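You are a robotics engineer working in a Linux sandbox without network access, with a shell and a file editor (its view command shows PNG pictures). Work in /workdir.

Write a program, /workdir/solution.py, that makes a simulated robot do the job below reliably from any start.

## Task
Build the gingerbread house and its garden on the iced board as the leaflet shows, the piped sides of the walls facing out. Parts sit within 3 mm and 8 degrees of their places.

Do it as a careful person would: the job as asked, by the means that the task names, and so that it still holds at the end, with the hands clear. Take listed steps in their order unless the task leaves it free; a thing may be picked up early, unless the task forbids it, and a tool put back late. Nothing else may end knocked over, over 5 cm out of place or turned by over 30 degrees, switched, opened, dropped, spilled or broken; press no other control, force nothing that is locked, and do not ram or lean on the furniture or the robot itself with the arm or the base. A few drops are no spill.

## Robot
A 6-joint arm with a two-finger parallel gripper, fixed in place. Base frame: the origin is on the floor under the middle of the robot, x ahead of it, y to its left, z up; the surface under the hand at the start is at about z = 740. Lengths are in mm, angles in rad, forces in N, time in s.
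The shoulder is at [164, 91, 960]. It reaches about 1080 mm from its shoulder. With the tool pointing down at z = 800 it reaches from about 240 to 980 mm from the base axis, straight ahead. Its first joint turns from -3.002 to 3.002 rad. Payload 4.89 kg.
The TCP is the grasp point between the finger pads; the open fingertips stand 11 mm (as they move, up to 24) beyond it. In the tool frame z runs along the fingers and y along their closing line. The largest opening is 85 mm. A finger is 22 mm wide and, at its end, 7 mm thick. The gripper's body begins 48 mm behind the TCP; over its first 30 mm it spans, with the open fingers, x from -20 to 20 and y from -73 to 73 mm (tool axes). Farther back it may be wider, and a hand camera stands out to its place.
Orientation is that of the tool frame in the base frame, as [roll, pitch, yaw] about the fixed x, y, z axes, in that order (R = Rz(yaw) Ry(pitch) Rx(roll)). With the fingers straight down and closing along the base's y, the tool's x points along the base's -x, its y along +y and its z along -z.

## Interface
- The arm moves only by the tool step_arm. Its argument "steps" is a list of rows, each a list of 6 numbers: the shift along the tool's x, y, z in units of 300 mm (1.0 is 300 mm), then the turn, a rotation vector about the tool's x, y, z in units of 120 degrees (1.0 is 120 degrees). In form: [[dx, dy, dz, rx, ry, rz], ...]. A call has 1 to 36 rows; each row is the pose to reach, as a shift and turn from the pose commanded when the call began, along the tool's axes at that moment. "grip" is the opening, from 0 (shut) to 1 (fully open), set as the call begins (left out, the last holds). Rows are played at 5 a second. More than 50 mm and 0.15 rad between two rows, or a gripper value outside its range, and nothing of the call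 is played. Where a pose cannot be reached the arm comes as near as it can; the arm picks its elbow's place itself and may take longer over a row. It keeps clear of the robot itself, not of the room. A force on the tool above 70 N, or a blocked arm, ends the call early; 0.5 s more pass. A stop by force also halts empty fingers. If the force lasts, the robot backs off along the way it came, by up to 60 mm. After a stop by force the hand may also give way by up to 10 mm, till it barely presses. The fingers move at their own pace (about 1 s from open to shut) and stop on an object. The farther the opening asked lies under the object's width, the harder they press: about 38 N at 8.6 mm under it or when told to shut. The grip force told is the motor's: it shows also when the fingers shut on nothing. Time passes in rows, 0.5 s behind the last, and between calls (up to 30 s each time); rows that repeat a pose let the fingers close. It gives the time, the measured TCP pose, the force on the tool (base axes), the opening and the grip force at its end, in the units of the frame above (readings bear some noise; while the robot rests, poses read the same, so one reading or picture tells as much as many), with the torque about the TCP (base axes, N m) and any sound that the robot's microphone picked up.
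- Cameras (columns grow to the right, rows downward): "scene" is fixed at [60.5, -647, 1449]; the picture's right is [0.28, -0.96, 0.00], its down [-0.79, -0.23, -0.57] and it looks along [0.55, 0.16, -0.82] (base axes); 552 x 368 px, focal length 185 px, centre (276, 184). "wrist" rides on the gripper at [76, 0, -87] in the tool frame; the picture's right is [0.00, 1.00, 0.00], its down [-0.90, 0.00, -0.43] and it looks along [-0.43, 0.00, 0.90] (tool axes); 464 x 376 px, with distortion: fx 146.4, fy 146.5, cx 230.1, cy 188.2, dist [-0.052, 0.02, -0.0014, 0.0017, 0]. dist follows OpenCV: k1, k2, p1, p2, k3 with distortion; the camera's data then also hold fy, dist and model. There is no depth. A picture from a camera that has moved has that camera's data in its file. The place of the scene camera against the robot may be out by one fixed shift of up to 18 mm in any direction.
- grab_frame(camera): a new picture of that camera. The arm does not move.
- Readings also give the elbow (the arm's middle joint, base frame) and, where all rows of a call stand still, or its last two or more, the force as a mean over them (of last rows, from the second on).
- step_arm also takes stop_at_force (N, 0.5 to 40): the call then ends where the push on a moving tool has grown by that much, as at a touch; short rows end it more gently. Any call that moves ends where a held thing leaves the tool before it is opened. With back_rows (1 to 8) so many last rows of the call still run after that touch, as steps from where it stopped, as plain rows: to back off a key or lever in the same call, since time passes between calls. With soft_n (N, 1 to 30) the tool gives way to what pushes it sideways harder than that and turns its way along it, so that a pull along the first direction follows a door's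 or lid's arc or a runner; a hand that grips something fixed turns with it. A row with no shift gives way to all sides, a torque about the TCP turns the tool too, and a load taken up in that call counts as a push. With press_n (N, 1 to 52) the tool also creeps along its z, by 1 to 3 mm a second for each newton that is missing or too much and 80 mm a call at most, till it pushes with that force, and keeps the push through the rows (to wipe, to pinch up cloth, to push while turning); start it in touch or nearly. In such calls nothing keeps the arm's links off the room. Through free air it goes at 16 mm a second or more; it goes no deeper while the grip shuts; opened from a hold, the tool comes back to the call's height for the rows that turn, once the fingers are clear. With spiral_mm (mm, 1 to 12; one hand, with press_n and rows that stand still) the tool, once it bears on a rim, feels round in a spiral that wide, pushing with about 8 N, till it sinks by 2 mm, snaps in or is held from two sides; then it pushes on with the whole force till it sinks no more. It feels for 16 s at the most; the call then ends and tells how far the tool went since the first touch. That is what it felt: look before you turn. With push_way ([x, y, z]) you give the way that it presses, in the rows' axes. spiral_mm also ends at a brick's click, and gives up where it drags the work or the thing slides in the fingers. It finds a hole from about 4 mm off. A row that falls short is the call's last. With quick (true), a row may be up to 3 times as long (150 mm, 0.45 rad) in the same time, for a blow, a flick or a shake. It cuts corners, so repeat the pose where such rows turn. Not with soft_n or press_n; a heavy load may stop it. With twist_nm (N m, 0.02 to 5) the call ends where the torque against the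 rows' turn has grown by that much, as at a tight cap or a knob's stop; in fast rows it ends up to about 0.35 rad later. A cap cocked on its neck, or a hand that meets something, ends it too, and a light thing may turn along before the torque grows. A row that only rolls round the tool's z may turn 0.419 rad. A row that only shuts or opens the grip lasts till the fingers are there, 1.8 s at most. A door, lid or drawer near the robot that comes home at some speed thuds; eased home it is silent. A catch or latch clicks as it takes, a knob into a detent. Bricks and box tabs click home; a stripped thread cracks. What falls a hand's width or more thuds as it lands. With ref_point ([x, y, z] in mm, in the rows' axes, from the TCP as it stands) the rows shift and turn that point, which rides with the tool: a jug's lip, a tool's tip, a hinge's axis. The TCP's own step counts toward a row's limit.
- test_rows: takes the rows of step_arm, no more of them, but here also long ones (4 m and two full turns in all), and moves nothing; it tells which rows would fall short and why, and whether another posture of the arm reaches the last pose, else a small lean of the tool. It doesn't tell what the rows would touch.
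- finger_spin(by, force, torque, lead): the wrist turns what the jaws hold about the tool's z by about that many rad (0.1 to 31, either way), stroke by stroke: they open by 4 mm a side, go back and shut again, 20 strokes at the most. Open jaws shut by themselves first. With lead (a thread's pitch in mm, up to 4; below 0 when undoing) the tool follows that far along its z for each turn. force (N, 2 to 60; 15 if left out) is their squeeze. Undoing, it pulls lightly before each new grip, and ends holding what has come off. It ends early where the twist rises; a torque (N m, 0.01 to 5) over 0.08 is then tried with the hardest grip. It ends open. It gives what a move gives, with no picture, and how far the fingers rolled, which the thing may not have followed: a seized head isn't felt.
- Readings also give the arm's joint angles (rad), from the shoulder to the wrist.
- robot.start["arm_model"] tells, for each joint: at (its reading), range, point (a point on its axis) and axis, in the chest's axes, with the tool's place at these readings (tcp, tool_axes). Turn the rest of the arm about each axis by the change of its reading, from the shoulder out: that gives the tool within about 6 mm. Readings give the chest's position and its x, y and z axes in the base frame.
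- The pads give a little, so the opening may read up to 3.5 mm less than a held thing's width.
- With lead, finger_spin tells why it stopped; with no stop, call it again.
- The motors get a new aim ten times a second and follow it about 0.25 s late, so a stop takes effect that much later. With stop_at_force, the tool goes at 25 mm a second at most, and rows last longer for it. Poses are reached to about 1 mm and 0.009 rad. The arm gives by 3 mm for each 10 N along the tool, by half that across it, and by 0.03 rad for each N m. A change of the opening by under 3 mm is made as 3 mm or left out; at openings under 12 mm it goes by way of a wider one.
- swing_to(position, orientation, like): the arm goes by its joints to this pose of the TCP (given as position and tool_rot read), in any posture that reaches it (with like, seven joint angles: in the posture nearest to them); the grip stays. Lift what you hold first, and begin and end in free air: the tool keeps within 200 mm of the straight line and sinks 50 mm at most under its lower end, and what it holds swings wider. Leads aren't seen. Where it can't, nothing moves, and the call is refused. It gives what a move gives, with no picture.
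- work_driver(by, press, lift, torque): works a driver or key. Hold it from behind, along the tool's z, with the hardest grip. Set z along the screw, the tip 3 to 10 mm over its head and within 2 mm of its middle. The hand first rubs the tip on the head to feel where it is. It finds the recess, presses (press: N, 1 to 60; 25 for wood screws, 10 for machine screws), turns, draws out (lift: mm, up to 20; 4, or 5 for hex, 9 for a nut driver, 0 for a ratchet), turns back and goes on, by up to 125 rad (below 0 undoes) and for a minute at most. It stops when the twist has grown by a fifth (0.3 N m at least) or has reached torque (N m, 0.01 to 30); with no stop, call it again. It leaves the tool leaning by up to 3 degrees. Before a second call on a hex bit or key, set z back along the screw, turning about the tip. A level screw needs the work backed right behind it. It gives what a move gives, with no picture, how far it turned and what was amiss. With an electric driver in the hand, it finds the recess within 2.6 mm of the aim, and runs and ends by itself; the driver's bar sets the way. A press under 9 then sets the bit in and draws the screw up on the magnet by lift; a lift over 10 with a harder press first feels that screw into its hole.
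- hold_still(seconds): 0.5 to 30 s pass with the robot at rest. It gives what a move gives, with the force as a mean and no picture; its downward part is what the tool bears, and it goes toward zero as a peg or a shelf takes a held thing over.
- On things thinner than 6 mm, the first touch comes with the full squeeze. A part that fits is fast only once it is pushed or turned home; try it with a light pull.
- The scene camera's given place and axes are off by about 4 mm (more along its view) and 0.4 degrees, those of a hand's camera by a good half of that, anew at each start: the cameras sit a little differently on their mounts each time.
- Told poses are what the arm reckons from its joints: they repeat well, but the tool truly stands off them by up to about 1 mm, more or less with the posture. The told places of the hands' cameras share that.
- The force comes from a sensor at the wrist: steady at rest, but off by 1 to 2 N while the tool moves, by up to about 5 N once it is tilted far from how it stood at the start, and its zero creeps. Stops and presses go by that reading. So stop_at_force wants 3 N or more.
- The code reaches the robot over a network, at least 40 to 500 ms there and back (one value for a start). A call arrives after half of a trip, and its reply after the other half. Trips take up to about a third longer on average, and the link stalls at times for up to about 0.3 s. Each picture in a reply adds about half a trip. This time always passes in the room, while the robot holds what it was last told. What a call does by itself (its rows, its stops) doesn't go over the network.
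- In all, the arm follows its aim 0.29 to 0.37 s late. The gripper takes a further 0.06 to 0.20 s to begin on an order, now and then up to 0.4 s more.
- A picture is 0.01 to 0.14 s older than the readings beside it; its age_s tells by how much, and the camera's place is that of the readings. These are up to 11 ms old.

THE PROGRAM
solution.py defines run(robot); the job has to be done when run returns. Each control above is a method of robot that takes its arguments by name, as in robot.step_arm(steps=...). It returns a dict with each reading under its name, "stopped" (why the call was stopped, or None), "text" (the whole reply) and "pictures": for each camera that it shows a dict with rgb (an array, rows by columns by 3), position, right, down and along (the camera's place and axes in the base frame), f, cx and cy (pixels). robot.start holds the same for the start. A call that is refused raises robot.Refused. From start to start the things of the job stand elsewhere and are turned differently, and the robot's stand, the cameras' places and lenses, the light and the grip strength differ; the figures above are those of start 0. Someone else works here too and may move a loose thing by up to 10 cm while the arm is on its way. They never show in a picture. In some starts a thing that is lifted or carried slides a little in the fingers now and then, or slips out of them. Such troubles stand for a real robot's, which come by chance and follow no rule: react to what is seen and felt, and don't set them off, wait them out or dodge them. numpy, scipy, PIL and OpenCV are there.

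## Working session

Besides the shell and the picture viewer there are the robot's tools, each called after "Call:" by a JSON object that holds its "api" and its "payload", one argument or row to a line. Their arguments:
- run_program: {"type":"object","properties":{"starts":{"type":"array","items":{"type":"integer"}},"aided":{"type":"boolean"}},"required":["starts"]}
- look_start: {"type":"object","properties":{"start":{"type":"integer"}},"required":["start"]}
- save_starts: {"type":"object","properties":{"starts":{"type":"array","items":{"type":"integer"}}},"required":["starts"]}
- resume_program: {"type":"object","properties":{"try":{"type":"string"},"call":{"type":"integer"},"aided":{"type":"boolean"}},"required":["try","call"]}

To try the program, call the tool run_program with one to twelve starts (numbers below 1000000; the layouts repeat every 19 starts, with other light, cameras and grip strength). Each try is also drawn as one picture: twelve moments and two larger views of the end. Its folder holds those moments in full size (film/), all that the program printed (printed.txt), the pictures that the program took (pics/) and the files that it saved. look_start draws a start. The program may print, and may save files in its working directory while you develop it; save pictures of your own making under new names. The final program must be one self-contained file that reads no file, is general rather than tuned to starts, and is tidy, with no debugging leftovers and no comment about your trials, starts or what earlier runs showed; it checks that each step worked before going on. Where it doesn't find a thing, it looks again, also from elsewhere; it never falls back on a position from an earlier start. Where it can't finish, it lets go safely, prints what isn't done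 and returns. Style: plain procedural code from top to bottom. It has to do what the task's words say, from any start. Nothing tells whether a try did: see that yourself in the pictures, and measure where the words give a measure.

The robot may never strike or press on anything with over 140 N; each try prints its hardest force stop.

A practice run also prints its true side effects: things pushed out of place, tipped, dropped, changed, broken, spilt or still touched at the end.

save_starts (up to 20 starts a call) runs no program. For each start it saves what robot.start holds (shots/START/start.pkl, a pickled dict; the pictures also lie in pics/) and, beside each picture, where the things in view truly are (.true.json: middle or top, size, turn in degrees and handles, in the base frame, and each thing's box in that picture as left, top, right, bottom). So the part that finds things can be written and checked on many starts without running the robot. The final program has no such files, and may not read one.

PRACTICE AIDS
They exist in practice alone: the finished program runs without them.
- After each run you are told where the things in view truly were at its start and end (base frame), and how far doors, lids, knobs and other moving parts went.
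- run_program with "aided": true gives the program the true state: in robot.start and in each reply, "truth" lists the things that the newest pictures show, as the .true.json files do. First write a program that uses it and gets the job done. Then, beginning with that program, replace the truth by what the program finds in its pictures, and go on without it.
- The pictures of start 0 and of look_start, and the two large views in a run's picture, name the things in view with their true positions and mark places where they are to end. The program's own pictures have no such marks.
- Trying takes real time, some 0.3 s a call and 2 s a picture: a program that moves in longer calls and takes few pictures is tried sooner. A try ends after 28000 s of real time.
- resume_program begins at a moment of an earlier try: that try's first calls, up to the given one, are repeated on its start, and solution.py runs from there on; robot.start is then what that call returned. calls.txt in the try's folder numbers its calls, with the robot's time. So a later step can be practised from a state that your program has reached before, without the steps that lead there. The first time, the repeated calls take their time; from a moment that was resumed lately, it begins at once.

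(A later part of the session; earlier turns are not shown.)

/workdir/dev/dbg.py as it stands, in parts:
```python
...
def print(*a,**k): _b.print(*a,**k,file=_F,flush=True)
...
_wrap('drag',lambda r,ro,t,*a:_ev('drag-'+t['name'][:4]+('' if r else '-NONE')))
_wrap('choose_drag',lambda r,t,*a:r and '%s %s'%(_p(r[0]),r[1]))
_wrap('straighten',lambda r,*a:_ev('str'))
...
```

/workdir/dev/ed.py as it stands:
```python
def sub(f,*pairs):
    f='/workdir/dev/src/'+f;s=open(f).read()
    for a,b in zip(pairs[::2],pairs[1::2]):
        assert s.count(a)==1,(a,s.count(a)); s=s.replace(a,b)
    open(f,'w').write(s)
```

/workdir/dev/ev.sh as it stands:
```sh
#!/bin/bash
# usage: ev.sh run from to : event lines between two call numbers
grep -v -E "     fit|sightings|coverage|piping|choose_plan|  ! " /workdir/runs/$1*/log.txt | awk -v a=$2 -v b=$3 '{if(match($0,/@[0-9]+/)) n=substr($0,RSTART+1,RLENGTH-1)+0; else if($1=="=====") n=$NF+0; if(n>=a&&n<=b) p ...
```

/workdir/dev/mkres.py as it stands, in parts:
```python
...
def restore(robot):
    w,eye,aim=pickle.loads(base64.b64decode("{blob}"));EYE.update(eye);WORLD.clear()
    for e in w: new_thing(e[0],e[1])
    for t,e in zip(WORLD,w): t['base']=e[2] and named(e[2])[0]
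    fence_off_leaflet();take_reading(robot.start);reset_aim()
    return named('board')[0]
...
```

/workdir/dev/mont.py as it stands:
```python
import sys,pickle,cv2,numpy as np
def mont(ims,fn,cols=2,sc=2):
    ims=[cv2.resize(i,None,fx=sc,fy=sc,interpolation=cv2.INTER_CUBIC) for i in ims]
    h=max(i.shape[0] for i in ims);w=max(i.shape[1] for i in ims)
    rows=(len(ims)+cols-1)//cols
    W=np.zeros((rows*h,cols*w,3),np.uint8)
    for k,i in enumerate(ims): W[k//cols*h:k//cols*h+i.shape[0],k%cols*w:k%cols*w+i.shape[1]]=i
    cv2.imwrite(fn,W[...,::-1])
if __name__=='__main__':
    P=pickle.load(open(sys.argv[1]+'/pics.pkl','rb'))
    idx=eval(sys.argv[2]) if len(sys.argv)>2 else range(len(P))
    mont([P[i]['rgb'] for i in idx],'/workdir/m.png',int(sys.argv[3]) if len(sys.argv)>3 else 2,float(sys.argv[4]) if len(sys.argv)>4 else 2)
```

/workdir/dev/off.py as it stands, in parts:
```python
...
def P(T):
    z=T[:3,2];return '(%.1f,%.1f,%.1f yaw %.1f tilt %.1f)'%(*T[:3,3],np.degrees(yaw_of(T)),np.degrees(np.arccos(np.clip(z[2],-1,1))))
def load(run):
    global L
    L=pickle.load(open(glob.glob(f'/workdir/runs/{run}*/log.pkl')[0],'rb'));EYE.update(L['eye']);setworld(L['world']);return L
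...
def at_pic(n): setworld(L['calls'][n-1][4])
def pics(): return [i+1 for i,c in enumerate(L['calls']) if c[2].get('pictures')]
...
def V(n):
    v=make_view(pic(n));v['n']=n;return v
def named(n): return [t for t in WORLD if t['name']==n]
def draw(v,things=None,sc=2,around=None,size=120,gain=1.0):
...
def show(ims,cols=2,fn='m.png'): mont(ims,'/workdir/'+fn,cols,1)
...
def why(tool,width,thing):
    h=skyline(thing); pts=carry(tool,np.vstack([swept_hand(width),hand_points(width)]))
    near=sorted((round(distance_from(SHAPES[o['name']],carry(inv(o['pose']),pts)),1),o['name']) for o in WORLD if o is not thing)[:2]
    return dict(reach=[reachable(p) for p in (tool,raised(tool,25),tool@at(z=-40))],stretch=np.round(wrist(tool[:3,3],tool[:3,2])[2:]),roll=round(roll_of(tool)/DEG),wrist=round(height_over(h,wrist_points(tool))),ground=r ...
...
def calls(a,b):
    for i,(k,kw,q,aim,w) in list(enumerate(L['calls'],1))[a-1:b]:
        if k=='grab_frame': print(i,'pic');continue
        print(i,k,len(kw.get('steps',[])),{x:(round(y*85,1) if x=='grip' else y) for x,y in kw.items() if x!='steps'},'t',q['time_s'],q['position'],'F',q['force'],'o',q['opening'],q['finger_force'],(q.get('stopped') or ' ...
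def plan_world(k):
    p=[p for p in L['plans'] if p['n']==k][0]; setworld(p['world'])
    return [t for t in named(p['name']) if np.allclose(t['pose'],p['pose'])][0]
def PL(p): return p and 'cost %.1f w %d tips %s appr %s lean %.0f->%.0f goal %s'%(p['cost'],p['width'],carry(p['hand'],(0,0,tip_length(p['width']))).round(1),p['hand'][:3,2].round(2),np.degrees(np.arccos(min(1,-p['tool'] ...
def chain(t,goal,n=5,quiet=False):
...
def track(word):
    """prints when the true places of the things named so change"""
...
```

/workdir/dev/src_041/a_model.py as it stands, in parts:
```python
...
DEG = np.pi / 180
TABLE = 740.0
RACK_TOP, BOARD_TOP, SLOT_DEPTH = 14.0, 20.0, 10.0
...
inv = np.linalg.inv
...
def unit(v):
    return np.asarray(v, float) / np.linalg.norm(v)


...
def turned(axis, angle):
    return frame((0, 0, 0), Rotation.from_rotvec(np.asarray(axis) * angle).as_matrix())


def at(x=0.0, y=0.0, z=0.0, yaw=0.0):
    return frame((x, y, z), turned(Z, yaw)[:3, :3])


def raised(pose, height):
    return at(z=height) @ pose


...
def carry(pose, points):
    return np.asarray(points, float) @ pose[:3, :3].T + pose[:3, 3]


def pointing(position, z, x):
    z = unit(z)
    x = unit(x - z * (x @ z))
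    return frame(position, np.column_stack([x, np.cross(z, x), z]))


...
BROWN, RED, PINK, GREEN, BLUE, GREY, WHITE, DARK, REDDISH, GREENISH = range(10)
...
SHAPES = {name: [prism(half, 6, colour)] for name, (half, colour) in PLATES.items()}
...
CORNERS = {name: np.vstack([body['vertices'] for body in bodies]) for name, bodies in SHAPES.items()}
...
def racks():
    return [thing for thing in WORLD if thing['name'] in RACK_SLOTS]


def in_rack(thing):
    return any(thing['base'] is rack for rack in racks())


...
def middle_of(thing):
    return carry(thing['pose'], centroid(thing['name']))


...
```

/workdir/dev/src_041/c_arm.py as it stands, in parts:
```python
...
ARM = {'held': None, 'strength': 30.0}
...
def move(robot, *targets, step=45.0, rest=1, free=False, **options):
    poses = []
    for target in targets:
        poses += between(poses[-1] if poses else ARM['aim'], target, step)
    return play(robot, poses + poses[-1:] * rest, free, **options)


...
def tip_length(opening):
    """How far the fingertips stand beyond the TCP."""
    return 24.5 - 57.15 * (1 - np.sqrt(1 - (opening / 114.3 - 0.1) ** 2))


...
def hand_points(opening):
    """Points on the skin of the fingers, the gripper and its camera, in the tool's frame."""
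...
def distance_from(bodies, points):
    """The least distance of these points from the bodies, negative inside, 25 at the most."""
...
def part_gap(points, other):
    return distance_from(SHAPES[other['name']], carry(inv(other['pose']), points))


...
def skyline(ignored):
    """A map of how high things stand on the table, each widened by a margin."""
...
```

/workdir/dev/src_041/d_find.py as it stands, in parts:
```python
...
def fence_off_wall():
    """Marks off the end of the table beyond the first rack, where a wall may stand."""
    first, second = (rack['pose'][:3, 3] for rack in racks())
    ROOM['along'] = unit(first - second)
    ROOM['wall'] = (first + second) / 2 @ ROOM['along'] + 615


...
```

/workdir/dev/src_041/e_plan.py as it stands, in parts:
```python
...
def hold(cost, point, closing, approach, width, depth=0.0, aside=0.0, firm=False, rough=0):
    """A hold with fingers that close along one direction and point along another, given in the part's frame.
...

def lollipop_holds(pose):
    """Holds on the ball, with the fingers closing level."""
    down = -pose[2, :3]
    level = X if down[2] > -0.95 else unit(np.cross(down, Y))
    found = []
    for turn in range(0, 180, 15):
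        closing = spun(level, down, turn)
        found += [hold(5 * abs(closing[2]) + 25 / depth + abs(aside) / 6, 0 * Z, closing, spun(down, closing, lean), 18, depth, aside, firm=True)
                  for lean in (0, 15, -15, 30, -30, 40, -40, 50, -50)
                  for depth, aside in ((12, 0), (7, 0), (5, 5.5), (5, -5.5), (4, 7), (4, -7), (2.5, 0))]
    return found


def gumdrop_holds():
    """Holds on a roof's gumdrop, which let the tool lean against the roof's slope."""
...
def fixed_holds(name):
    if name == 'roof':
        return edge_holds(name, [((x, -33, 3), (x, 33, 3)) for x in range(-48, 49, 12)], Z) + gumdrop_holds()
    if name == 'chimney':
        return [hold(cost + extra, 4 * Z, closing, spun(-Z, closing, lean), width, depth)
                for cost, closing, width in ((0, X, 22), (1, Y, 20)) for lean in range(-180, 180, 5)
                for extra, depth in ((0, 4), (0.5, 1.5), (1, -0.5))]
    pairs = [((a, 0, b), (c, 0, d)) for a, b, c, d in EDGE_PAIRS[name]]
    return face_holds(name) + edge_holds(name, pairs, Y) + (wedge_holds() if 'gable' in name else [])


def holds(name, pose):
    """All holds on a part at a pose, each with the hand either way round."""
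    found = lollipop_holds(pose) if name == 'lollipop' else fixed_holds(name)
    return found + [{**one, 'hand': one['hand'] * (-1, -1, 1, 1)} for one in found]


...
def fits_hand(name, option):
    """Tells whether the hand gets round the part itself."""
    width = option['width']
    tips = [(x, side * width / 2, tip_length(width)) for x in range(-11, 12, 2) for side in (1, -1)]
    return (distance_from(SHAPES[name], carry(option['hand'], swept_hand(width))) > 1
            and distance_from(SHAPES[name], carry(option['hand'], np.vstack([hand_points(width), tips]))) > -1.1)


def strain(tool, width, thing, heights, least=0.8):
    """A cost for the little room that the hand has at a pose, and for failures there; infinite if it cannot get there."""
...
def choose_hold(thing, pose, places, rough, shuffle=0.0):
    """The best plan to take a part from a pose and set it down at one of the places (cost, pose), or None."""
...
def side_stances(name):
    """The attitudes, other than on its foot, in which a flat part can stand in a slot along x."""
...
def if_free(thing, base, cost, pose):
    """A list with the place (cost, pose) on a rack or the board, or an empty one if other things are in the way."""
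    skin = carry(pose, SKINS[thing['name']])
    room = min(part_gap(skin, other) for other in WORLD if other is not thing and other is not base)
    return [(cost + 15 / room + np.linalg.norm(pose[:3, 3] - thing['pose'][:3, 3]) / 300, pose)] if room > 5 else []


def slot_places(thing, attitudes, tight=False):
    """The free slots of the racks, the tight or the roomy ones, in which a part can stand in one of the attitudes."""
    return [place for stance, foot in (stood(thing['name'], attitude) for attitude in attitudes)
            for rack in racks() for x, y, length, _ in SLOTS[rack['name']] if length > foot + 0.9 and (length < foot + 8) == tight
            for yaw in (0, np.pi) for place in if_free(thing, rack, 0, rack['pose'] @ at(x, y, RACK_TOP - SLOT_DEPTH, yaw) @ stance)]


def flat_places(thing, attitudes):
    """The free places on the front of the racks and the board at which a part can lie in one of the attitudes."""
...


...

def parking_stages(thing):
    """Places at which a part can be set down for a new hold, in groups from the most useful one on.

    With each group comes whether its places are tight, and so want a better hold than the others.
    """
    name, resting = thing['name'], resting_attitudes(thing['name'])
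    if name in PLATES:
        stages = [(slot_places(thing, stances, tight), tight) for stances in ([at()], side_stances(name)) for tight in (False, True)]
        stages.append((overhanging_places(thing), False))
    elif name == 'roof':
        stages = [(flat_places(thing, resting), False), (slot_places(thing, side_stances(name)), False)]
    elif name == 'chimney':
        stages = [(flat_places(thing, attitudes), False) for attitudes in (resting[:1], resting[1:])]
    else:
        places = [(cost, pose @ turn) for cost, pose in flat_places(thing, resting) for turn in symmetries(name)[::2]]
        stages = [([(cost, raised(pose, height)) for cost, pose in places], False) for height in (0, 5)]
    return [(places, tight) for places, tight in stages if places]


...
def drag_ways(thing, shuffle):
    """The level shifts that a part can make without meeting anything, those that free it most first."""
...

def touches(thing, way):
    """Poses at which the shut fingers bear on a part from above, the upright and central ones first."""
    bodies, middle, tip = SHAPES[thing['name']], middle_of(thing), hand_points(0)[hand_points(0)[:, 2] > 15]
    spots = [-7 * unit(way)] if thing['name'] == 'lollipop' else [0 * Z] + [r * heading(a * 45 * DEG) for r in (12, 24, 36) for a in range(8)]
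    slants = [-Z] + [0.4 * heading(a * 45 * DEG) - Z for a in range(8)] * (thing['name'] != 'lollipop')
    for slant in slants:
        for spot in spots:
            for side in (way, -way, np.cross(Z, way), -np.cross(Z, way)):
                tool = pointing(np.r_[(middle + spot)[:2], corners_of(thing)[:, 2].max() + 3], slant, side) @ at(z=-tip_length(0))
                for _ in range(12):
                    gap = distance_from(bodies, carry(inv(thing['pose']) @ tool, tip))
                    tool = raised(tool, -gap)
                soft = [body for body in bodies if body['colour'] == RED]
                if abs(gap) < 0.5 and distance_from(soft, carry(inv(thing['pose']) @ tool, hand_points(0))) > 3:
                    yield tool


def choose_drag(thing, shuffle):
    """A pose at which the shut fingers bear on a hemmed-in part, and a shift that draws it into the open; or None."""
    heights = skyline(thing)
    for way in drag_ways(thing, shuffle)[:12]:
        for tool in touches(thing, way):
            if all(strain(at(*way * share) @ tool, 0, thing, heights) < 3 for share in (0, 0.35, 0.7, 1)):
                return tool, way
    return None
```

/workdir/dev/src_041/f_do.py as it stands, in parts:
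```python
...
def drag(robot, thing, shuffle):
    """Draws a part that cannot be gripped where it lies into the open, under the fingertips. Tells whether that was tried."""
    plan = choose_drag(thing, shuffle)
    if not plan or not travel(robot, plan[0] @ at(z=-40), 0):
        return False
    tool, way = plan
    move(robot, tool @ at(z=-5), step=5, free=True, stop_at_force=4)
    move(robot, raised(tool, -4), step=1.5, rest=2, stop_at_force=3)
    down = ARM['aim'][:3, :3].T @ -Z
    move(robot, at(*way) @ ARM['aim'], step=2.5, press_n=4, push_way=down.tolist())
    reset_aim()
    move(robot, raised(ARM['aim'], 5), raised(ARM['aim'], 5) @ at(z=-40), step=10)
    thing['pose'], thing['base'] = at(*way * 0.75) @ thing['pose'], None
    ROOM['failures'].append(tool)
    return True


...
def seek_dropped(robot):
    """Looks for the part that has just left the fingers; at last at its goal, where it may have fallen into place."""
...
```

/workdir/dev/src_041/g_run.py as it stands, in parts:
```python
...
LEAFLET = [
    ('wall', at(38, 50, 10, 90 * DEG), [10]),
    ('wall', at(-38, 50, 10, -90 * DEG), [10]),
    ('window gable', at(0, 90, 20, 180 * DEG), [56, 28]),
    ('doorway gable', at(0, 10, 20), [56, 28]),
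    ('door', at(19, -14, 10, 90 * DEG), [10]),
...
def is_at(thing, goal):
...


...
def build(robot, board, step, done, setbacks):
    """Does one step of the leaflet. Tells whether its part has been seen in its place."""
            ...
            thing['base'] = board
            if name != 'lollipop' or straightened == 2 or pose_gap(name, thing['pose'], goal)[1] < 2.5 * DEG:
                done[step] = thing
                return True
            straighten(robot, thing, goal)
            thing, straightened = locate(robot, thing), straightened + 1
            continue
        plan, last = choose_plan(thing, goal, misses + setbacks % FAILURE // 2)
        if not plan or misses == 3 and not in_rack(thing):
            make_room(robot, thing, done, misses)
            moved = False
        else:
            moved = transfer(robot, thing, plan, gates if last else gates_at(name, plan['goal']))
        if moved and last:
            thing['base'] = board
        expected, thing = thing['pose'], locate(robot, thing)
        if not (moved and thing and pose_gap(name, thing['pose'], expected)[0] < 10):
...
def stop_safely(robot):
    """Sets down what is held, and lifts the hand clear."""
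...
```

```bash
cd /workdir && cat > /tmp/b.py <<'EOF'
exec(open('dev/off.py').read())
load('042_start269')
calls(652,674)
track('pointed'); 
p=[p for p in L['plans'] if p['n']==652][0]; print(PL(p['plan']), P(p['pose']), p['plan']['hand'].round(1))
ims=[]
for n in [k for k in pics() if 648<=k<=677]:
    at_pic(n); v=V(n); ims.append(draw(v,[],1))
show(ims,3)
EOF
python /tmp/b.py
```

```text
652 pic
653 step_arm 27 {'grip': 15.0} t 1435.8 [290.1, -606.4, 828.5] F [0.7, 0.0, 0.4] o 15.2 0.1 
654 pic
655 step_arm 10 {'stop_at_force': 5} t 1438.8 [282.6, -613.3, 790.4] F [0.2, 0.6, 0.6] o 15.2 0.0 
656 step_arm 3 {'grip': 0.0} t 1440.5 [282.5, -613.2, 790.4] F [0.2, 1.0, 0.4] o 5.2 25.1 
657 step_arm 2 {} t 1441.7 [282.6, -613.2, 806.2] F [0.5, 0.3, -0.7] o 5.2 14.0 
658 step_arm 16 {} t 1445.6 [408.6, -337.1, 902.7] F [0.5, 0.1, 0.2] o 5.2 24.9 
659 pic
660 step_arm 7 {'stop_at_force': 5} t 1448.0 [408.8, -337.7, 878.3] F [0.4, 0.3, 0.1] o 5.2 24.9 
661 step_arm 27 {'stop_at_force': 4} t 1451.0 [408.7, -337.5, 848.3] F [0.9, 0.5, -0.1] o 5.2 24.5 stopped in row 12: the force on the tool changed b
662 step_arm 17 {'stop_at_force': 4} t 1452.2 [408.8, -337.7, 847.8] F [0.9, 0.4, 1.8] o 5.2 24.7 stopped in row 3: the force on the tool changed by
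663 step_arm 9 {} t 1454.7 [413.7, -336.9, 900.0] F [0.3, 0.2, -0.3] o 5.2 25.0 
664 step_arm 14 {'stop_at_force': 4} t 1457.2 [413.8, -337.6, 878.9] F [0.8, 0.5, -0.3] o 5.2 24.8 stopped in row 9: the force on the tool changed by
665 step_arm 7 {'stop_at_force': 4} t 1458.3 [414.1, -337.7, 879.1] F [0.7, 0.5, -0.7] o 5.2 25.0 stopped in row 3: the force on the tool changed by
666 step_arm 4 {} t 1459.9 [409.3, -337.6, 886.7] F [0.7, 0.2, -0.6] o 5.2 24.5 
667 step_arm 25 {'stop_at_force': 4} t 1463.5 [409.0, -337.4, 848.3] F [0.7, 0.7, 0.1] o 5.2 25.0 stopped in row 15: the force on the tool changed b
668 step_arm 13 {'stop_at_force': 4} t 1464.6 [409.0, -337.6, 848.2] F [0.7, 0.6, 1.2] o 5.2 25.2 stopped in row 3: the force on the tool changed by
669 step_arm 5 {'press_n': 6, 'spiral_mm': 4, 'push_way': [-0.2574218887399918, 9.646650377020125e-06, 0.9662991105783332]} t 1482.0 [409.0, -333.8, 845.3] F [0.9, -2.0, 6.5] o 5.2 24.8 
670 step_arm 12 {'stop_at_force': 4} t 1483.2 [409.5, -333.6, 845.7] F [1.5, -0.8, 3.7] o 5.2 24.5 stopped in row 3: the force on the tool changed by
671 step_arm 12 {'stop_at_force': 4} t 1484.3 [409.3, -334.0, 845.8] F [1.3, -0.6, 2.3] o 5.2 25.1 stopped in row 3: the force on the tool changed by
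672 step_arm 3 {'grip': 15.0} t 1485.8 [408.7, -333.3, 846.0] F [0.4, 0.1, -0.3] o 14.8 0.0 
673 step_arm 3 {} t 1487.2 [415.8, -326.4, 883.7] F [0.3, -0.2, -0.8] o 14.8 0.3 
674 step_arm 4 {} t 1488.7 [408.7, -260.9, 884.0] F [0.8, -0.3, -0.5] o 14.8 0.0 
  1 pointed tree half [ 604. -326.  784.] -135.0 0
  607 pointed tree half [ 605. -326.  800.] -135.0 0
  608 pointed tree half [ 546. -512.  896.] -136.0 0
  610 pointed tree half [ 546. -512.  872.] -136.0 0
  611 pointed tree half [ 546. -512.  800.] -136.0 0
cost 6.5 w 6 tips [16.8  0.  22.6] appr [-0.26  0.   -0.97] lean 15->15 goal (392.2,-353.2,760.0 yaw 44.2 tilt 0.0) (265.3,-628.2,744.0 yaw 41.4 tilt 0.1) [[-1.   0.  -0.3 23.2]
 [ 0.   1.   0.   0. ]
 [ 0.3  0.  -1.  46.2]
 [ 0.   0.   0.   1. ]]
```

View /workdir/m.png

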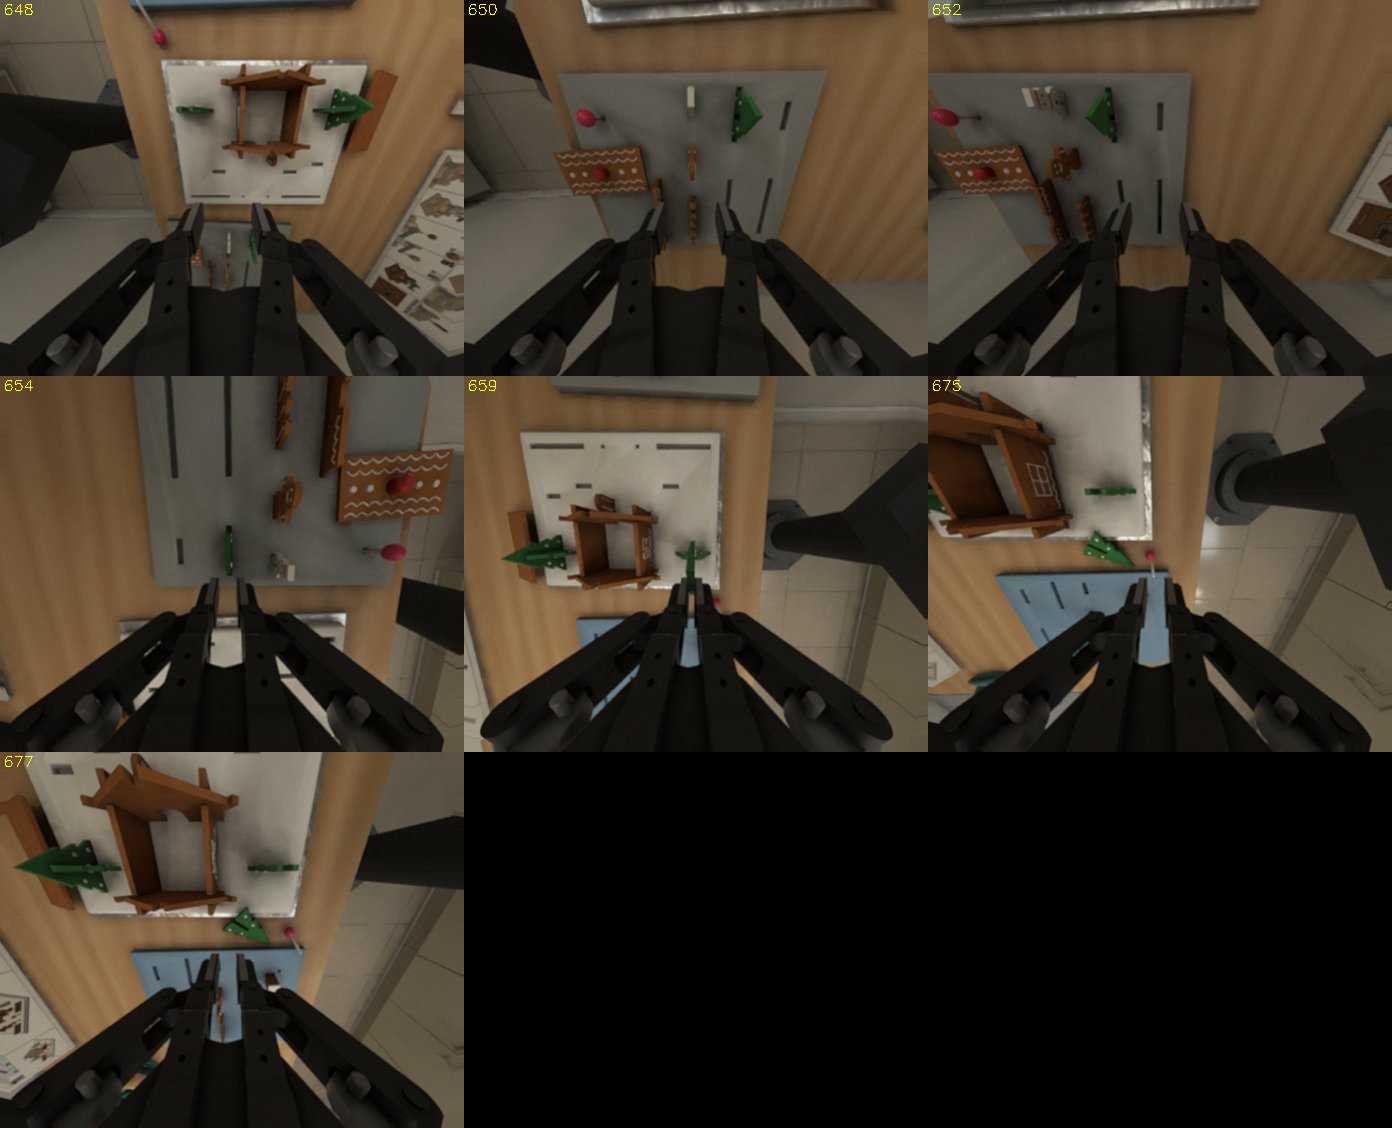

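```bash
cd /workdir && cat > /tmp/b.py <<'EOF'
exec(open('dev/off.py').read())
load('042_start269')
calls(706,713); calls(730,737); calls(790,797)
p=[p for p in L['plans'] if p['n']==705][0]; print(PL(p['plan']), P(p['pose']), p['plan']['hand'].round(1),p['pose'].round(2))
seen=[]
for i,c in enumerate(L['calls'],1):
    for t in c[2].get('truth',[]):
        if 'pointed' in t['name'] and i>670 and t['centre'][2]<770:
            s=(tuple(t['centre']),t['yaw'],t.get('tilt'))
            if s not in seen: seen.append(s); print(i,s)
ims=[]
for n in [k for k in pics() if 689<=k<=697][-2:]+[k for k in pics() if 705<k<=713]+[k for k in pics() if 729<k<=737]:
    at_pic(n); v=V(n); t=min(named('pointed tree'),key=lambda t:np.linalg.norm(t['pose'][:3,3]-p['pose'][:3,3])); 
    if n<700: t['pose']=p['pose']
    ims.append(draw(v,[t],4,middle_of(t),110,1.5))
show(ims,3)
EOF
python /tmp/b.py
```

```text
706 step_arm 13 {'grip': np.float64(69.0)} t 1551.3 [499.4, -331.4, 811.5] F [1.0, 0.7, 0.5] o 69.2 0.1 
707 pic
708 step_arm 10 {'stop_at_force': 5} t 1554.2 [483.6, -340.6, 776.5] F [0.5, 1.2, 0.7] o 69.2 0.0 
709 pic
710 step_arm 3 {'grip': np.float64(55.0)} t 1556.1 [483.6, -340.6, 776.6] F [1.1, 0.9, 0.8] o 55.2 0.3 
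711 step_arm 3 {'grip': np.float64(51.9)} t 1557.7 [483.8, -340.5, 776.9] F [1.1, 0.7, 1.0] o 52.4 0.5 
712 step_arm 3 {'grip': np.float64(69.0)} t 1559.4 [483.8, -340.6, 776.1] F [1.1, 0.8, 0.1] o 69.6 0.1 
713 step_arm 3 {} t 1560.7 [499.5, -331.2, 812.1] F [0.7, 0.8, -0.2] o 69.6 0.1 
730 step_arm 10 {'grip': np.float64(69.0)} t 1602.2 [496.6, -330.3, 811.4] F [0.6, 0.5, 0.4] o 69.2 0.2 
731 step_arm 10 {'stop_at_force': 5} t 1604.9 [479.7, -340.7, 776.4] F [0.9, 0.9, 0.7] o 69.2 0.0 
732 pic
733 step_arm 3 {'grip': np.float64(55.0)} t 1606.9 [480.2, -340.5, 777.2] F [2.2, 1.3, 3.0] o 56.0 2.1 
734 step_arm 3 {'grip': np.float64(51.9)} t 1609.0 [480.7, -340.1, 777.2] F [1.4, 0.8, 1.7] o 52.8 1.3 stopped in row 3: the held thing left the tool; th
735 step_arm 3 {'grip': np.float64(51.9)} t 1610.3 [480.3, -340.3, 777.0] F [2.2, 1.3, 2.5] o 52.8 1.6 
736 step_arm 3 {'grip': np.float64(69.0)} t 1612.0 [480.3, -340.2, 776.0] F [0.5, 1.0, 0.6] o 69.6 0.1 
737 step_arm 3 {} t 1613.3 [497.1, -330.8, 811.2] F [0.5, 0.9, 0.0] o 69.6 0.1 
790 step_arm 36 {'grip': np.float64(69.0)} t 1749.2 [471.5, -322.4, 877.6] F [0.6, 1.3, 0.2] o 69.2 0.1 
791 step_arm 12 {'grip': np.float64(69.0)} t 1752.3 [494.6, -329.4, 812.0] F [1.0, 1.1, 1.0] o 69.2 0.0 
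792 step_arm 10 {'stop_at_force': 5} t 1755.0 [477.4, -338.8, 777.8] F [0.9, 1.6, 0.7] o 69.2 0.0 
793 pic
794 step_arm 3 {'grip': np.float64(55.2)} t 1757.0 [477.6, -338.7, 778.2] F [1.7, 1.1, 1.7] o 55.6 0.9 
795 step_arm 3 {'grip': np.float64(52.1)} t 1758.8 [477.5, -338.7, 778.1] F [0.9, 1.1, 0.4] o 52.4 0.0 
796 step_arm 3 {'grip': np.float64(69.0)} t 1760.5 [477.6, -338.7, 778.2] F [0.7, 0.9, 0.4] o 69.6 0.1 
797 step_arm 3 {} t 1761.8 [494.9, -329.3, 812.6] F [0.5, 0.9, -0.4] o 69.6 0.0 
cost 15.5 w 60 tips [ 0.  -0.4 -7. ] appr [ 0. -1.  0.] lean 28->0 goal (616.7,-85.4,757.0 yaw 135.3 tilt 90.0) (475.1,-338.9,758.4 yaw -175.9 tilt 101.2) [[-0.  -1.   0.   0. ]
 [-0.  -0.  -1.  18.7]
 [ 1.  -0.   0.  -7. ]
 [-0.  -0.   0.   1. ]] [[  -0.9     0.4    -0.16  475.15]
 [  -0.07    0.24    0.97 -338.88]
 [   0.42    0.88   -0.19  758.41]
 [   0.      0.      0.      1.  ]]
```

View /workdir/m.png

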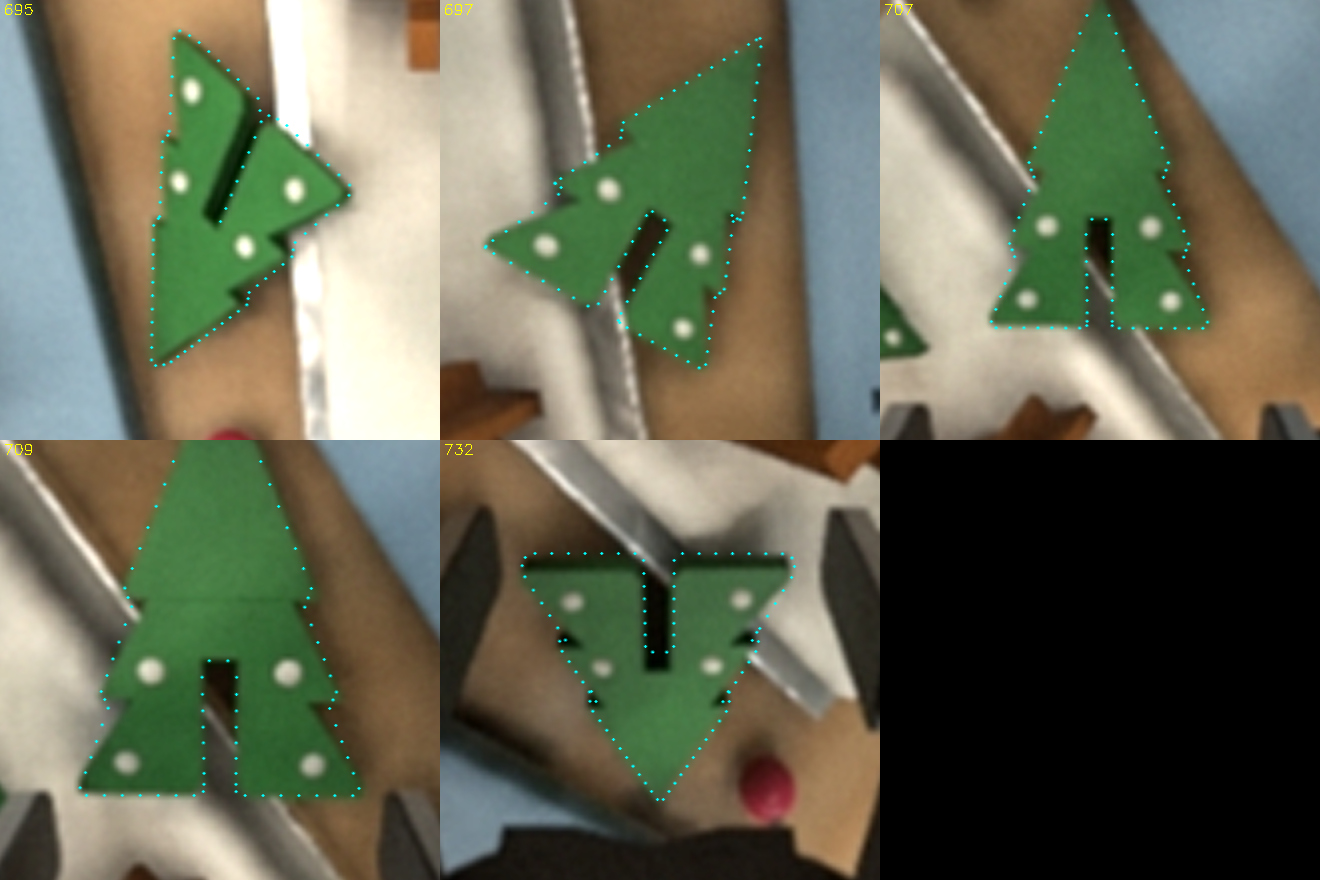

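```bash
cd /workdir && dev/ev.sh 042_start269 797 930 190 | grep -v review | head -40; cat > /tmp/b.py <<'EOF'
exec(open('dev/off.py').read())
load('042_start269')
t=plan_world(246); board=named('board')[0]
print(t['pose'].round(2), P(inv(board['pose'])@t['pose']), carry(inv(board['pose'])@t['pose'],CORNERS['roof'][:8]).round(0))
for o in holds('roof',t['pose']):
    tool=t['pose']@o['hand']
    if tool[2,2]<-0.55 and o['width']==66 and o['rough']<2:
        w=why(tool,66,t)
        if w['ground']>-3 and w['near'][0][0]>-3: print(PL({**o,'tool':tool,'goal':t['pose']})[:70],w)
ims=[]
for n in [k for k in pics() if 238<=k<=246][-3:]:
    at_pic(n); v=V(n); ims.append(draw(v,[t],3,middle_of(t),150,1.5))
show(ims,3)
calls(247,251); calls(268,272)
EOF
python /tmp/b.py | head -60
```

```text
 take@797: miss-poin 
 examine@805: pointed tree (464,-335,760 -0.6/102) None
 plan@813 cost 20 w 60 tool (474,-337,778 96/148) goal (616,-85,757 -44/90) []
 take@820: miss-poin 
 examine@828: pointed tree (461,-334,761 -3.2/103) None
 plan@836 cost 20 w 60 tool (471,-336,779 94/146) goal (616,-85,757 -44/90) []
 take@843: miss-poin 
 examine@851: pointed tree (456,-333,762 -6.4/104) None
 room-poin
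 choose_drag@859: (455,-304,789 120/180) [-10. 172 0. ] 
 drag@864: drag-poin 
 examine@872: pointed tree (457,-331,761 175/103) None
 plan@880 cost 18 w 60 tool (467,-334,779 -86/146) goal (164,-502,757 132/90) []
 take@887: miss-poin 
 examine@895: pointed tree (453,-330,762 172/104) None
 plan@904 cost 21 w 60 tool (464,-333,779 -88/144) goal (616,-85,757 135/90) []
 take@911: miss-poin 
 examine@919: pointed tree (450,-327,762 166/104) None
 build@927: FAIL-poin
===== snowman 927
[[  -0.73   -0.6    -0.33  590.45]
 [  -0.68    0.65    0.34 -570.25]
 [   0.01    0.48   -0.88  761.22]
 [   0.      0.      0.      1.  ]] (183.7,51.0,21.2 yaw -91.3 tilt 151.5) [[211.  -8.   6.]
 [209.  -8.   1.]
 [211. 108.  -0.]
 [214. 108.   5.]
 [153.  -6.  37.]
 [151.  -6.  32.]
 [153. 110.  31.]
 [156. 110.  37.]]
247 step_arm 7 {'grip': 0.0} t 555.1 [589.2, -569.4, 833.3] F [0.7, 0.3, 0.1] o 0.0 16.2 
248 step_arm 8 {'stop_at_force': 4} t 557.5 [589.2, -569.2, 798.5] F [1.0, 0.9, 0.7] o 0.0 16.2 
249 step_arm 9 {'stop_at_force': 3} t 560.0 [589.3, -569.1, 789.6] F [1.1, 0.5, 0.3] o 0.0 16.1 
250 step_arm 18 {'press_n': 4, 'push_way': [0.0, 0.0, 1.0]} t 564.3 [596.6, -609.2, 772.4] F [0.6, 0.1, 1.6] o 0.0 16.6 
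251 step_arm 6 {} t 566.2 [596.3, -608.4, 816.7] F [0.8, 0.5, -0.8] o 0.0 16.2 
268 step_arm 30 {'grip': 0.0} t 607.2 [589.5, -568.5, 833.1] F [0.8, 0.8, 0.1] o 0.0 16.6 
269 step_arm 8 {'stop_at_force': 4} t 609.5 [589.5, -568.4, 798.1] F [0.3, 0.7, 0.0] o 0.0 16.2 
270 step_arm 8 {'stop_at_force': 3} t 611.8 [589.5, -568.4, 789.1] F [0.5, 0.7, 1.1] o 0.0 16.4 
271 step_arm 18 {'press_n': 4, 'push_way': [0.0, 0.0, 1.0]} t 616.1 [596.1, -608.1, 771.7] F [0.6, 0.8, 1.2] o 0.0 16.4 
272 step_arm 6 {} t 618.1 [595.9, -607.8, 816.4] F [0.7, 0.8, -0.8] o 0.0 16.7 
```

View /workdir/m.png

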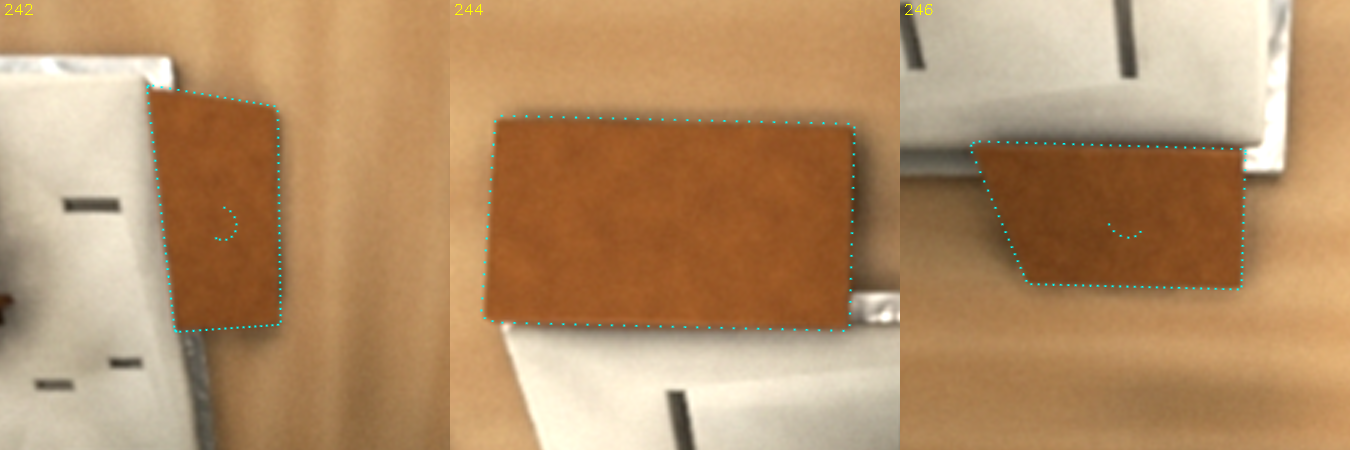

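```bash
cd /workdir && cat dev/mkres.py && cat > /tmp/e.py <<'EOF'
exec(open('dev/ed.py').read())
sub('e_plan.py','''def lollipop_holds(pose):''','''def skew_holds():
    """Holds on a roof that lies on its gumdrop and on one long edge, beside which a finger has to stay off the table."""
    found = []
    for skew, side, x in ((skew * DEG, side, x) for skew in (14, 21, 28) for side in (1, -1) for x in (0, 12, -12, 24, -24)):
        closing, approach = turned(X, skew * side)[:3, 1:3].T
        width, depth = 66 * np.cos(skew) + 6 * np.sin(skew), 33 * np.sin(skew) - 3 * np.cos(skew) + 2.8
        found.append(hold(3 + 4 * skew + abs(x) / 15, x * X + 3 * Z, closing, approach, width, depth, rough=1))
    return found


def lollipop_holds(pose):''',
'''for x in range(-48, 49, 12)], Z) + gumdrop_holds()''','''for x in range(-48, 49, 12)], Z) + skew_holds() + gumdrop_holds()''',
'''def parking_stages(thing):''','''def upturned_places(roof):
    """The free places at which a roof lies level on its gumdrop and on the side of a rack, for a deep hold."""
    return [place for rack in racks() for side in (1, -1) for y in (-105, -40, 25, 90) for yaw in (0, np.pi)
            for place in if_free(roof, rack, 0, rack['pose'] @ at(145 * side, y, 21, yaw) @ turned(X, np.pi))]


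def parking_stages(thing):''',
'''        stages = [(flat_places(thing, resting), False), (slot_places(thing, side_stances(name)), False)]
''','''        stages = [(places, False) for places in (flat_places(thing, resting), slot_places(thing, side_stances(name)), upturned_places(thing))]
''',
'''def touches(thing, way):
    """Poses at which the shut fingers bear on a part from above, the upright and central ones first."""
''','''def push_poses(thing, way):
    """Poses at which the shut fingers stand close behind a part's rim, the lowest first."""
    def gap(tool):
        return part_gap(carry(tool, hand_points(0)), thing)

    behind = middle_of(thing) - 100 * unit(way)
    for height in (0, RACK_TOP, BOARD_TOP, BOARD_TOP + 10) if thing['name'] != 'lollipop' else ():
        for side in (np.cross(Z, way), -np.cross(Z, way), way, -way):
            tool = pointing(np.r_[behind[:2], TABLE + height + 2 + tip_length(0)], -Z, side)
            for _ in range(14):
                tool = at(*unit(way) * (gap(tool) - 3)) @ tool
            if abs(gap(tool) - 3) < 0.5 and gap(at(*7 * unit(way) + 2.5 * Z) @ tool) < 0:
                yield tool


def touch_poses(thing, way):
    """Poses at which the shut fingers bear on a part that does not slope down along the way, the upright and central ones first."""
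''',
'''                soft = [body for body in bodies if body['colour'] == RED]
                if abs(gap) < 0.5 and distance_from(soft, carry(inv(thing['pose']) @ tool, hand_points(0))) > 3:
                    yield tool
''','''                if abs(gap) < 0.5 and part_gap(carry(tool, tip) + 5 * unit(way), thing) < gap + 1:
                    yield tool
''',
'''    bodies, middle, tip = SHAPES[thing['name']], middle_of(thing), hand_points(0)[hand_points(0)[:, 2] > 15]
''','''    middle, tip = middle_of(thing), hand_points(0)[hand_points(0)[:, 2] > 15]
''',
'''                    gap = distance_from(bodies, carry(inv(thing['pose']) @ tool, tip))
''','''                    gap = part_gap(carry(tool, tip), thing)
''',
'''    """A pose at which the shut fingers bear on a hemmed-in part, and a shift that draws it into the open; or None."""
    heights = skyline(thing)
    for way in drag_ways(thing, shuffle)[:12]:
        for tool in touches(thing, way):
            if all(strain(at(*way * share) @ tool, 0, thing, heights) < 3 for share in (0, 0.35, 0.7, 1)):
                return tool, way
    return None''','''    """A pose of the shut fingers, a shift from there that moves a hemmed-in part into the open, and whether they bear on it; or None."""
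    heights, soft = skyline(thing), [body for body in SHAPES[thing['name']] if body['colour'] == RED]
    for way in drag_ways(thing, shuffle)[:12]:
        for poses, from_above in ((push_poses, False), (touch_poses, True)):
            for tool in poses(thing, way):
                if (distance_from(soft, carry(inv(thing['pose']) @ tool, hand_points(0))) > 4
                        and all(strain(at(*way * share) @ tool, 0, thing, heights) < 3 for share in (0, 0.35, 0.7, 1))):
                    return tool, way, from_above
    return None''')
sub('f_do.py','''    """Draws a part that cannot be gripped where it lies into the open, under the fingertips. Tells whether that was tried."""''',
'''    """Pushes a part that cannot be gripped into the open, or draws it there under the fingertips. Tells whether that was tried."""''',
'''    tool, way = plan
    move(robot, tool @ at(z=-5), step=5, free=True, stop_at_force=4)
    move(robot, raised(tool, -4), step=1.5, rest=2, stop_at_force=3)
    down = ARM['aim'][:3, :3].T @ -Z
    move(robot, at(*way) @ ARM['aim'], step=2.5, press_n=4, push_way=down.tolist())
''','''    tool, way, from_above = plan
    move(robot, tool @ at(z=-5), step=5, free=True, stop_at_force=4)
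    move(robot, raised(tool, -4 * from_above), step=1.5, rest=2, stop_at_force=3)
    options = {'press_n': 4, 'push_way': (ARM['aim'][:3, :3].T @ -Z).tolist()} if from_above else {'stop_at_force': 4}
    move(robot, at(*way) @ ARM['aim'], step=2.5, **options)
''')
sub('g_run.py','''        if not plan or misses == 3 and not in_rack(thing):''','''        if not plan or misses in ((2, 4) if plan['rough'] else (3,)) and not in_rack(thing):''')
EOF
python /tmp/e.py && sed -i "s/_wrap('choose_drag',lambda r,t,\*a:r and '%s %s'%(_p(r\[0\]),r\[1\]))/_wrap('choose_drag',lambda r,t,*a:r and '%s %s %s'%(_p(r[0]),r[1],r[2]))/" dev/dbg.py && cat > /tmp/b.py <<'EOF'
exec(open('dev/off.py').read())
load('042_start269')
t=plan_world(246); board=named('board')[0]
t0=time.time(); r=choose_drag(t,0); print('drag',r and (P(r[0]),r[1],r[2]),time.time()-t0)
chain(t,board['pose']@LEAFLET[5][1])
t=plan_world(705)
for s in (0,1,2):
    t0=time.time(); r=choose_drag(t,s); print('drag',r and (P(r[0]),r[1],r[2]),time.time()-t0)
EOF
python /tmp/b.py
```

```text
"""usage: mkres.py RUN CALL extra.py : solution.py for a resume, with the world as it was at the first picture after CALL"""
import sys,glob,pickle,base64,numpy as np
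L=pickle.load(open(glob.glob(f'/workdir/runs/{sys.argv[1]}*/log.pkl')[0],'rb'));n=int(sys.argv[2])
w=[c[4] for c in L['calls'][:n] if c[4]][-1]
blob=base64.b64encode(pickle.dumps((w,L['eye'],L['calls'][n][3]))).decode()
src=''.join(open(f).read() for f in sorted(glob.glob('/workdir/dev/src/[a-z]_*.py')))
src+=f'''
import pickle,base64
def named(n): return [t for t in WORLD if t['name']==n]
def restore(robot):
    w,eye,aim=pickle.loads(base64.b64decode("{blob}"));EYE.update(eye);WORLD.clear()
    for e in w: new_thing(e[0],e[1])
    for t,e in zip(WORLD,w): t['base']=e[2] and named(e[2])[0]
    fence_off_leaflet();take_reading(robot.start);reset_aim()
    return named('board')[0]
'''
src+=open(sys.argv[3]).read()
if len(sys.argv)>4: src+=open('/workdir/dev/dbg.py').read()
open('/workdir/solution.py','w').write(src)
drag ('(579.4,-512.0,786.2 yaw 10.0 tilt 180.0)', array([  6.95, -39.39,   0.  ]), False) 0.2936720848083496
  3s False None
drag ('(440.4,-285.3,780.2 yaw 140.0 tilt 180.0)', array([ 15.32, -12.86,   0.  ]), False) 0.11295318603515625
drag ('(440.4,-285.3,780.2 yaw 140.0 tilt 180.0)', array([ 15.32, -12.86,   0.  ]), False) 0.10680985450744629
drag ('(440.4,-285.3,780.2 yaw 140.0 tilt 180.0)', array([ 22.98, -19.28,   0.  ]), False) 0.09874320030212402
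```

```bash
cd /workdir && cat > /tmp/b.py <<'EOF'
exec(open('dev/off.py').read())
load('042_start269')
t=plan_world(246); board=named('board')[0]
for o in skew_holds():
    tool=t['pose']@o['hand']
    if tool[2,2]<-0.9 and abs(o['pinch'][0,3])<1: print(o['width'],P(tool),fits_hand('roof',o),why(tool,o['width'],t))
pl=upturned_places(t); print(len(pl)); 
p=choose_hold(t,t['pose'],pl,1); print(PL(p))
sl=slot_places(t,side_stances('roof')); print(len(sl))
for c,q in pl[::2]:
    print(P(q),PL(choose_hold(t,q,sl,1)))
EOF
python /tmp/b.py
```

```text
65.49104930781377 (591.2,-571.0,768.1 yaw -137.2 tilt 165.5) True {'reach': [np.True_, np.True_, np.True_], 'stretch': array([736., 840.]), 'roll': 279, 'wrist': 120, 'ground': np.float64(1.0), 'near': [(np.float64(-1.2), 'board'), (25.0, 'blue rack')]}
63.76651584608712 (590.1,-569.8,764.9 yaw -137.2 tilt 172.5) True {'reach': [np.True_, np.True_, np.True_], 'stretch': array([702., 810.]), 'roll': 279, 'wrist': 127, 'ground': np.float64(1.7), 'near': [(np.float64(-8.2), 'board'), (25.0, 'blue rack')]}
61.09137050540453 (589.5,-569.2,761.8 yaw -137.2 tilt 179.4) True {'reach': [np.True_, np.True_, np.True_], 'stretch': array([669., 779.]), 'roll': 280, 'wrist': 106, 'ground': np.float64(2.6), 'near': [(np.float64(-10.0), 'board'), (25.0, 'blue rack')]}
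8
None
16
(-12.9,-662.2,761.0 yaw -138.1 tilt 180.0) cost 11.3 w 66 tips [20.1  0.   5.9] appr [0.57 0.   0.82] lean 35->55 goal (202.7,-760.4,802.0 yaw -64.0 tilt 90.0)
(117.3,-807.4,761.0 yaw -138.1 tilt 180.0) cost 10.0 w 66 tips [8.5 0.  4.4] appr [0.71 0.   0.71] lean 45->45 goal (739.6,-269.4,802.0 yaw 147.6 tilt 90.0)
(651.9,-49.4,761.0 yaw -134.6 tilt 180.0) cost 9.6 w 66 tips [4.9 0.  7.9] appr [0.71 0.   0.71] lean 45->45 goal (739.6,-269.4,802.0 yaw 147.6 tilt 90.0)
(790.7,-186.4,761.0 yaw -134.6 tilt 180.0) cost 9.6 w 66 tips [4.9 0.  7.9] appr [0.71 0.   0.71] lean 45->45 goal (739.6,-269.4,802.0 yaw 147.6 tilt 90.0)
```

```bash
cd /workdir && cat > dev/x_step.py <<'EOF'

# ======== practice only: goes on from a resumed moment with some steps
def run(robot):
    board=restore(robot); fence_off_wall(); done={}
    for k,(n,p,g) in enumerate(LEAFLET):
        for t in named(n):
            if t['base'] is board and is_at(t,board['pose']@p) and k not in _STEPS: done[k]=t
    print('done',sorted(done))
    try:
        for k in _STEPS:
            for tries in range(2):
                try:
                    if build(robot,board,k,done,8*tries): break
                except Dropped:
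                    seek_dropped(robot)
    except Failed as e: print(e)
    stop_safely(robot); print('done',sorted(done))
EOF
(cat dev/x_step.py; echo "_STEPS=[5];_CAP=300") > /tmp/x.py && python dev/mkres.py 042_start269 238 /tmp/x.py dbg
```

```text
(no output)
```

Call:
{"api": "resume_program", "payload": {
  "try": "042_start269",
  "call": 238,
  "aided": true
}}

```text
start 269: the program ran to its end; ended at 926 s after 159 calls; force stops 0; side effects: none; picture: runs/043_start269/film.png
truly, at the start (base frame, mm): iced board middle [426.0, -474.0, 750.0], turned -46.0 degrees; biscuit door middle [555.0, -298.0, 769.0], turned -135.0 degrees; ridge biscuit middle [91.0, -643.0, 762.0], turned -138.0 degrees; biscuit chimney middle [508.0, -213.0, 771.0], turned 49.0 degrees; iced snowman middle [240.0, -577.0, 775.0], turned -138.0 degrees; biscuit wall middle [703.0, -226.0, 777.0], turned -135.0 degrees; doorway gable middle [742.0, -272.0, 789.0], turned -135.0 degrees; roof biscuit middle [586.0, -145.0, 764.0], turned 99.0 degrees; forked tree half middle [647.0, -368.0, 779.0], turned -135.0 degrees; pointed tree half middle [604.0, -326.0, 784.0], turned -135.0 degrees; gingerbread man middle [600.0, -252.0, 778.0], turned -135.0 degrees; biscuit fence middle [671.0, -180.0, 763.0], turned -135.0 degrees; pink lollipop middle [432.0, -249.0, 762.0], turned -34.0 degrees; biscuit wall middle [161.0, -722.0, 777.0], turned -138.0 degrees; window gable middle [205.0, -763.0, 789.0], turned -138.0 degrees; roof biscuit middle [94.0, -540.0, 764.0], turned 135.0 degrees
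truly, at the end (base frame, mm): iced board middle [426.0, -474.0, 750.0], turned -46.0 degrees; ridge biscuit middle [91.0, -643.0, 762.0], turned -138.0 degrees; iced snowman middle [240.0, -577.0, 775.0], turned -138.0 degrees; doorway gable middle [433.0, -467.0, 805.0], turned -46.0 degrees; roof biscuit middle [614.0, -630.0, 752.0], turned 24.0 degrees; forked tree half middle [647.0, -368.0, 779.0], turned -135.0 degrees; pointed tree half middle [604.0, -326.0, 784.0], turned -135.0 degrees; gingerbread man middle [600.0, -252.0, 778.0], turned -135.0 degrees; biscuit fence middle [671.0, -180.0, 763.0], turned -135.0 degrees; pink lollipop middle [432.0, -249.0, 762.0], turned -34.0 degrees; biscuit wall middle [436.0, -412.0, 783.0], turned -136.0 degrees; window gable middle [491.0, -412.0, 805.0], turned 134.0 degrees; roof biscuit middle [488.0, -467.0, 836.0], turned -136.0 degrees; forked tree half middle [305.0, -673.0, 779.0], turned -138.0 degrees; pointed tree half middle [265.0, -628.0, 784.0], turned -138.0 degrees; gingerbread man middle [191.0, -621.0, 778.0], turned -138.0 degrees
NOPLAN-roof room-roof drag-roof NOPLAN-roof room-roof drag-roof NOPLAN-roof room-roof drag-roof NOPLAN-roof room-roof drag-roof NOPLAN-roof room-roof drag-roof NOPLAN-roof room-roof drag-roof FAIL-roof | done [0, 1, 2, 3, 4, 5]
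calls 159 real 488 cpu 98
```

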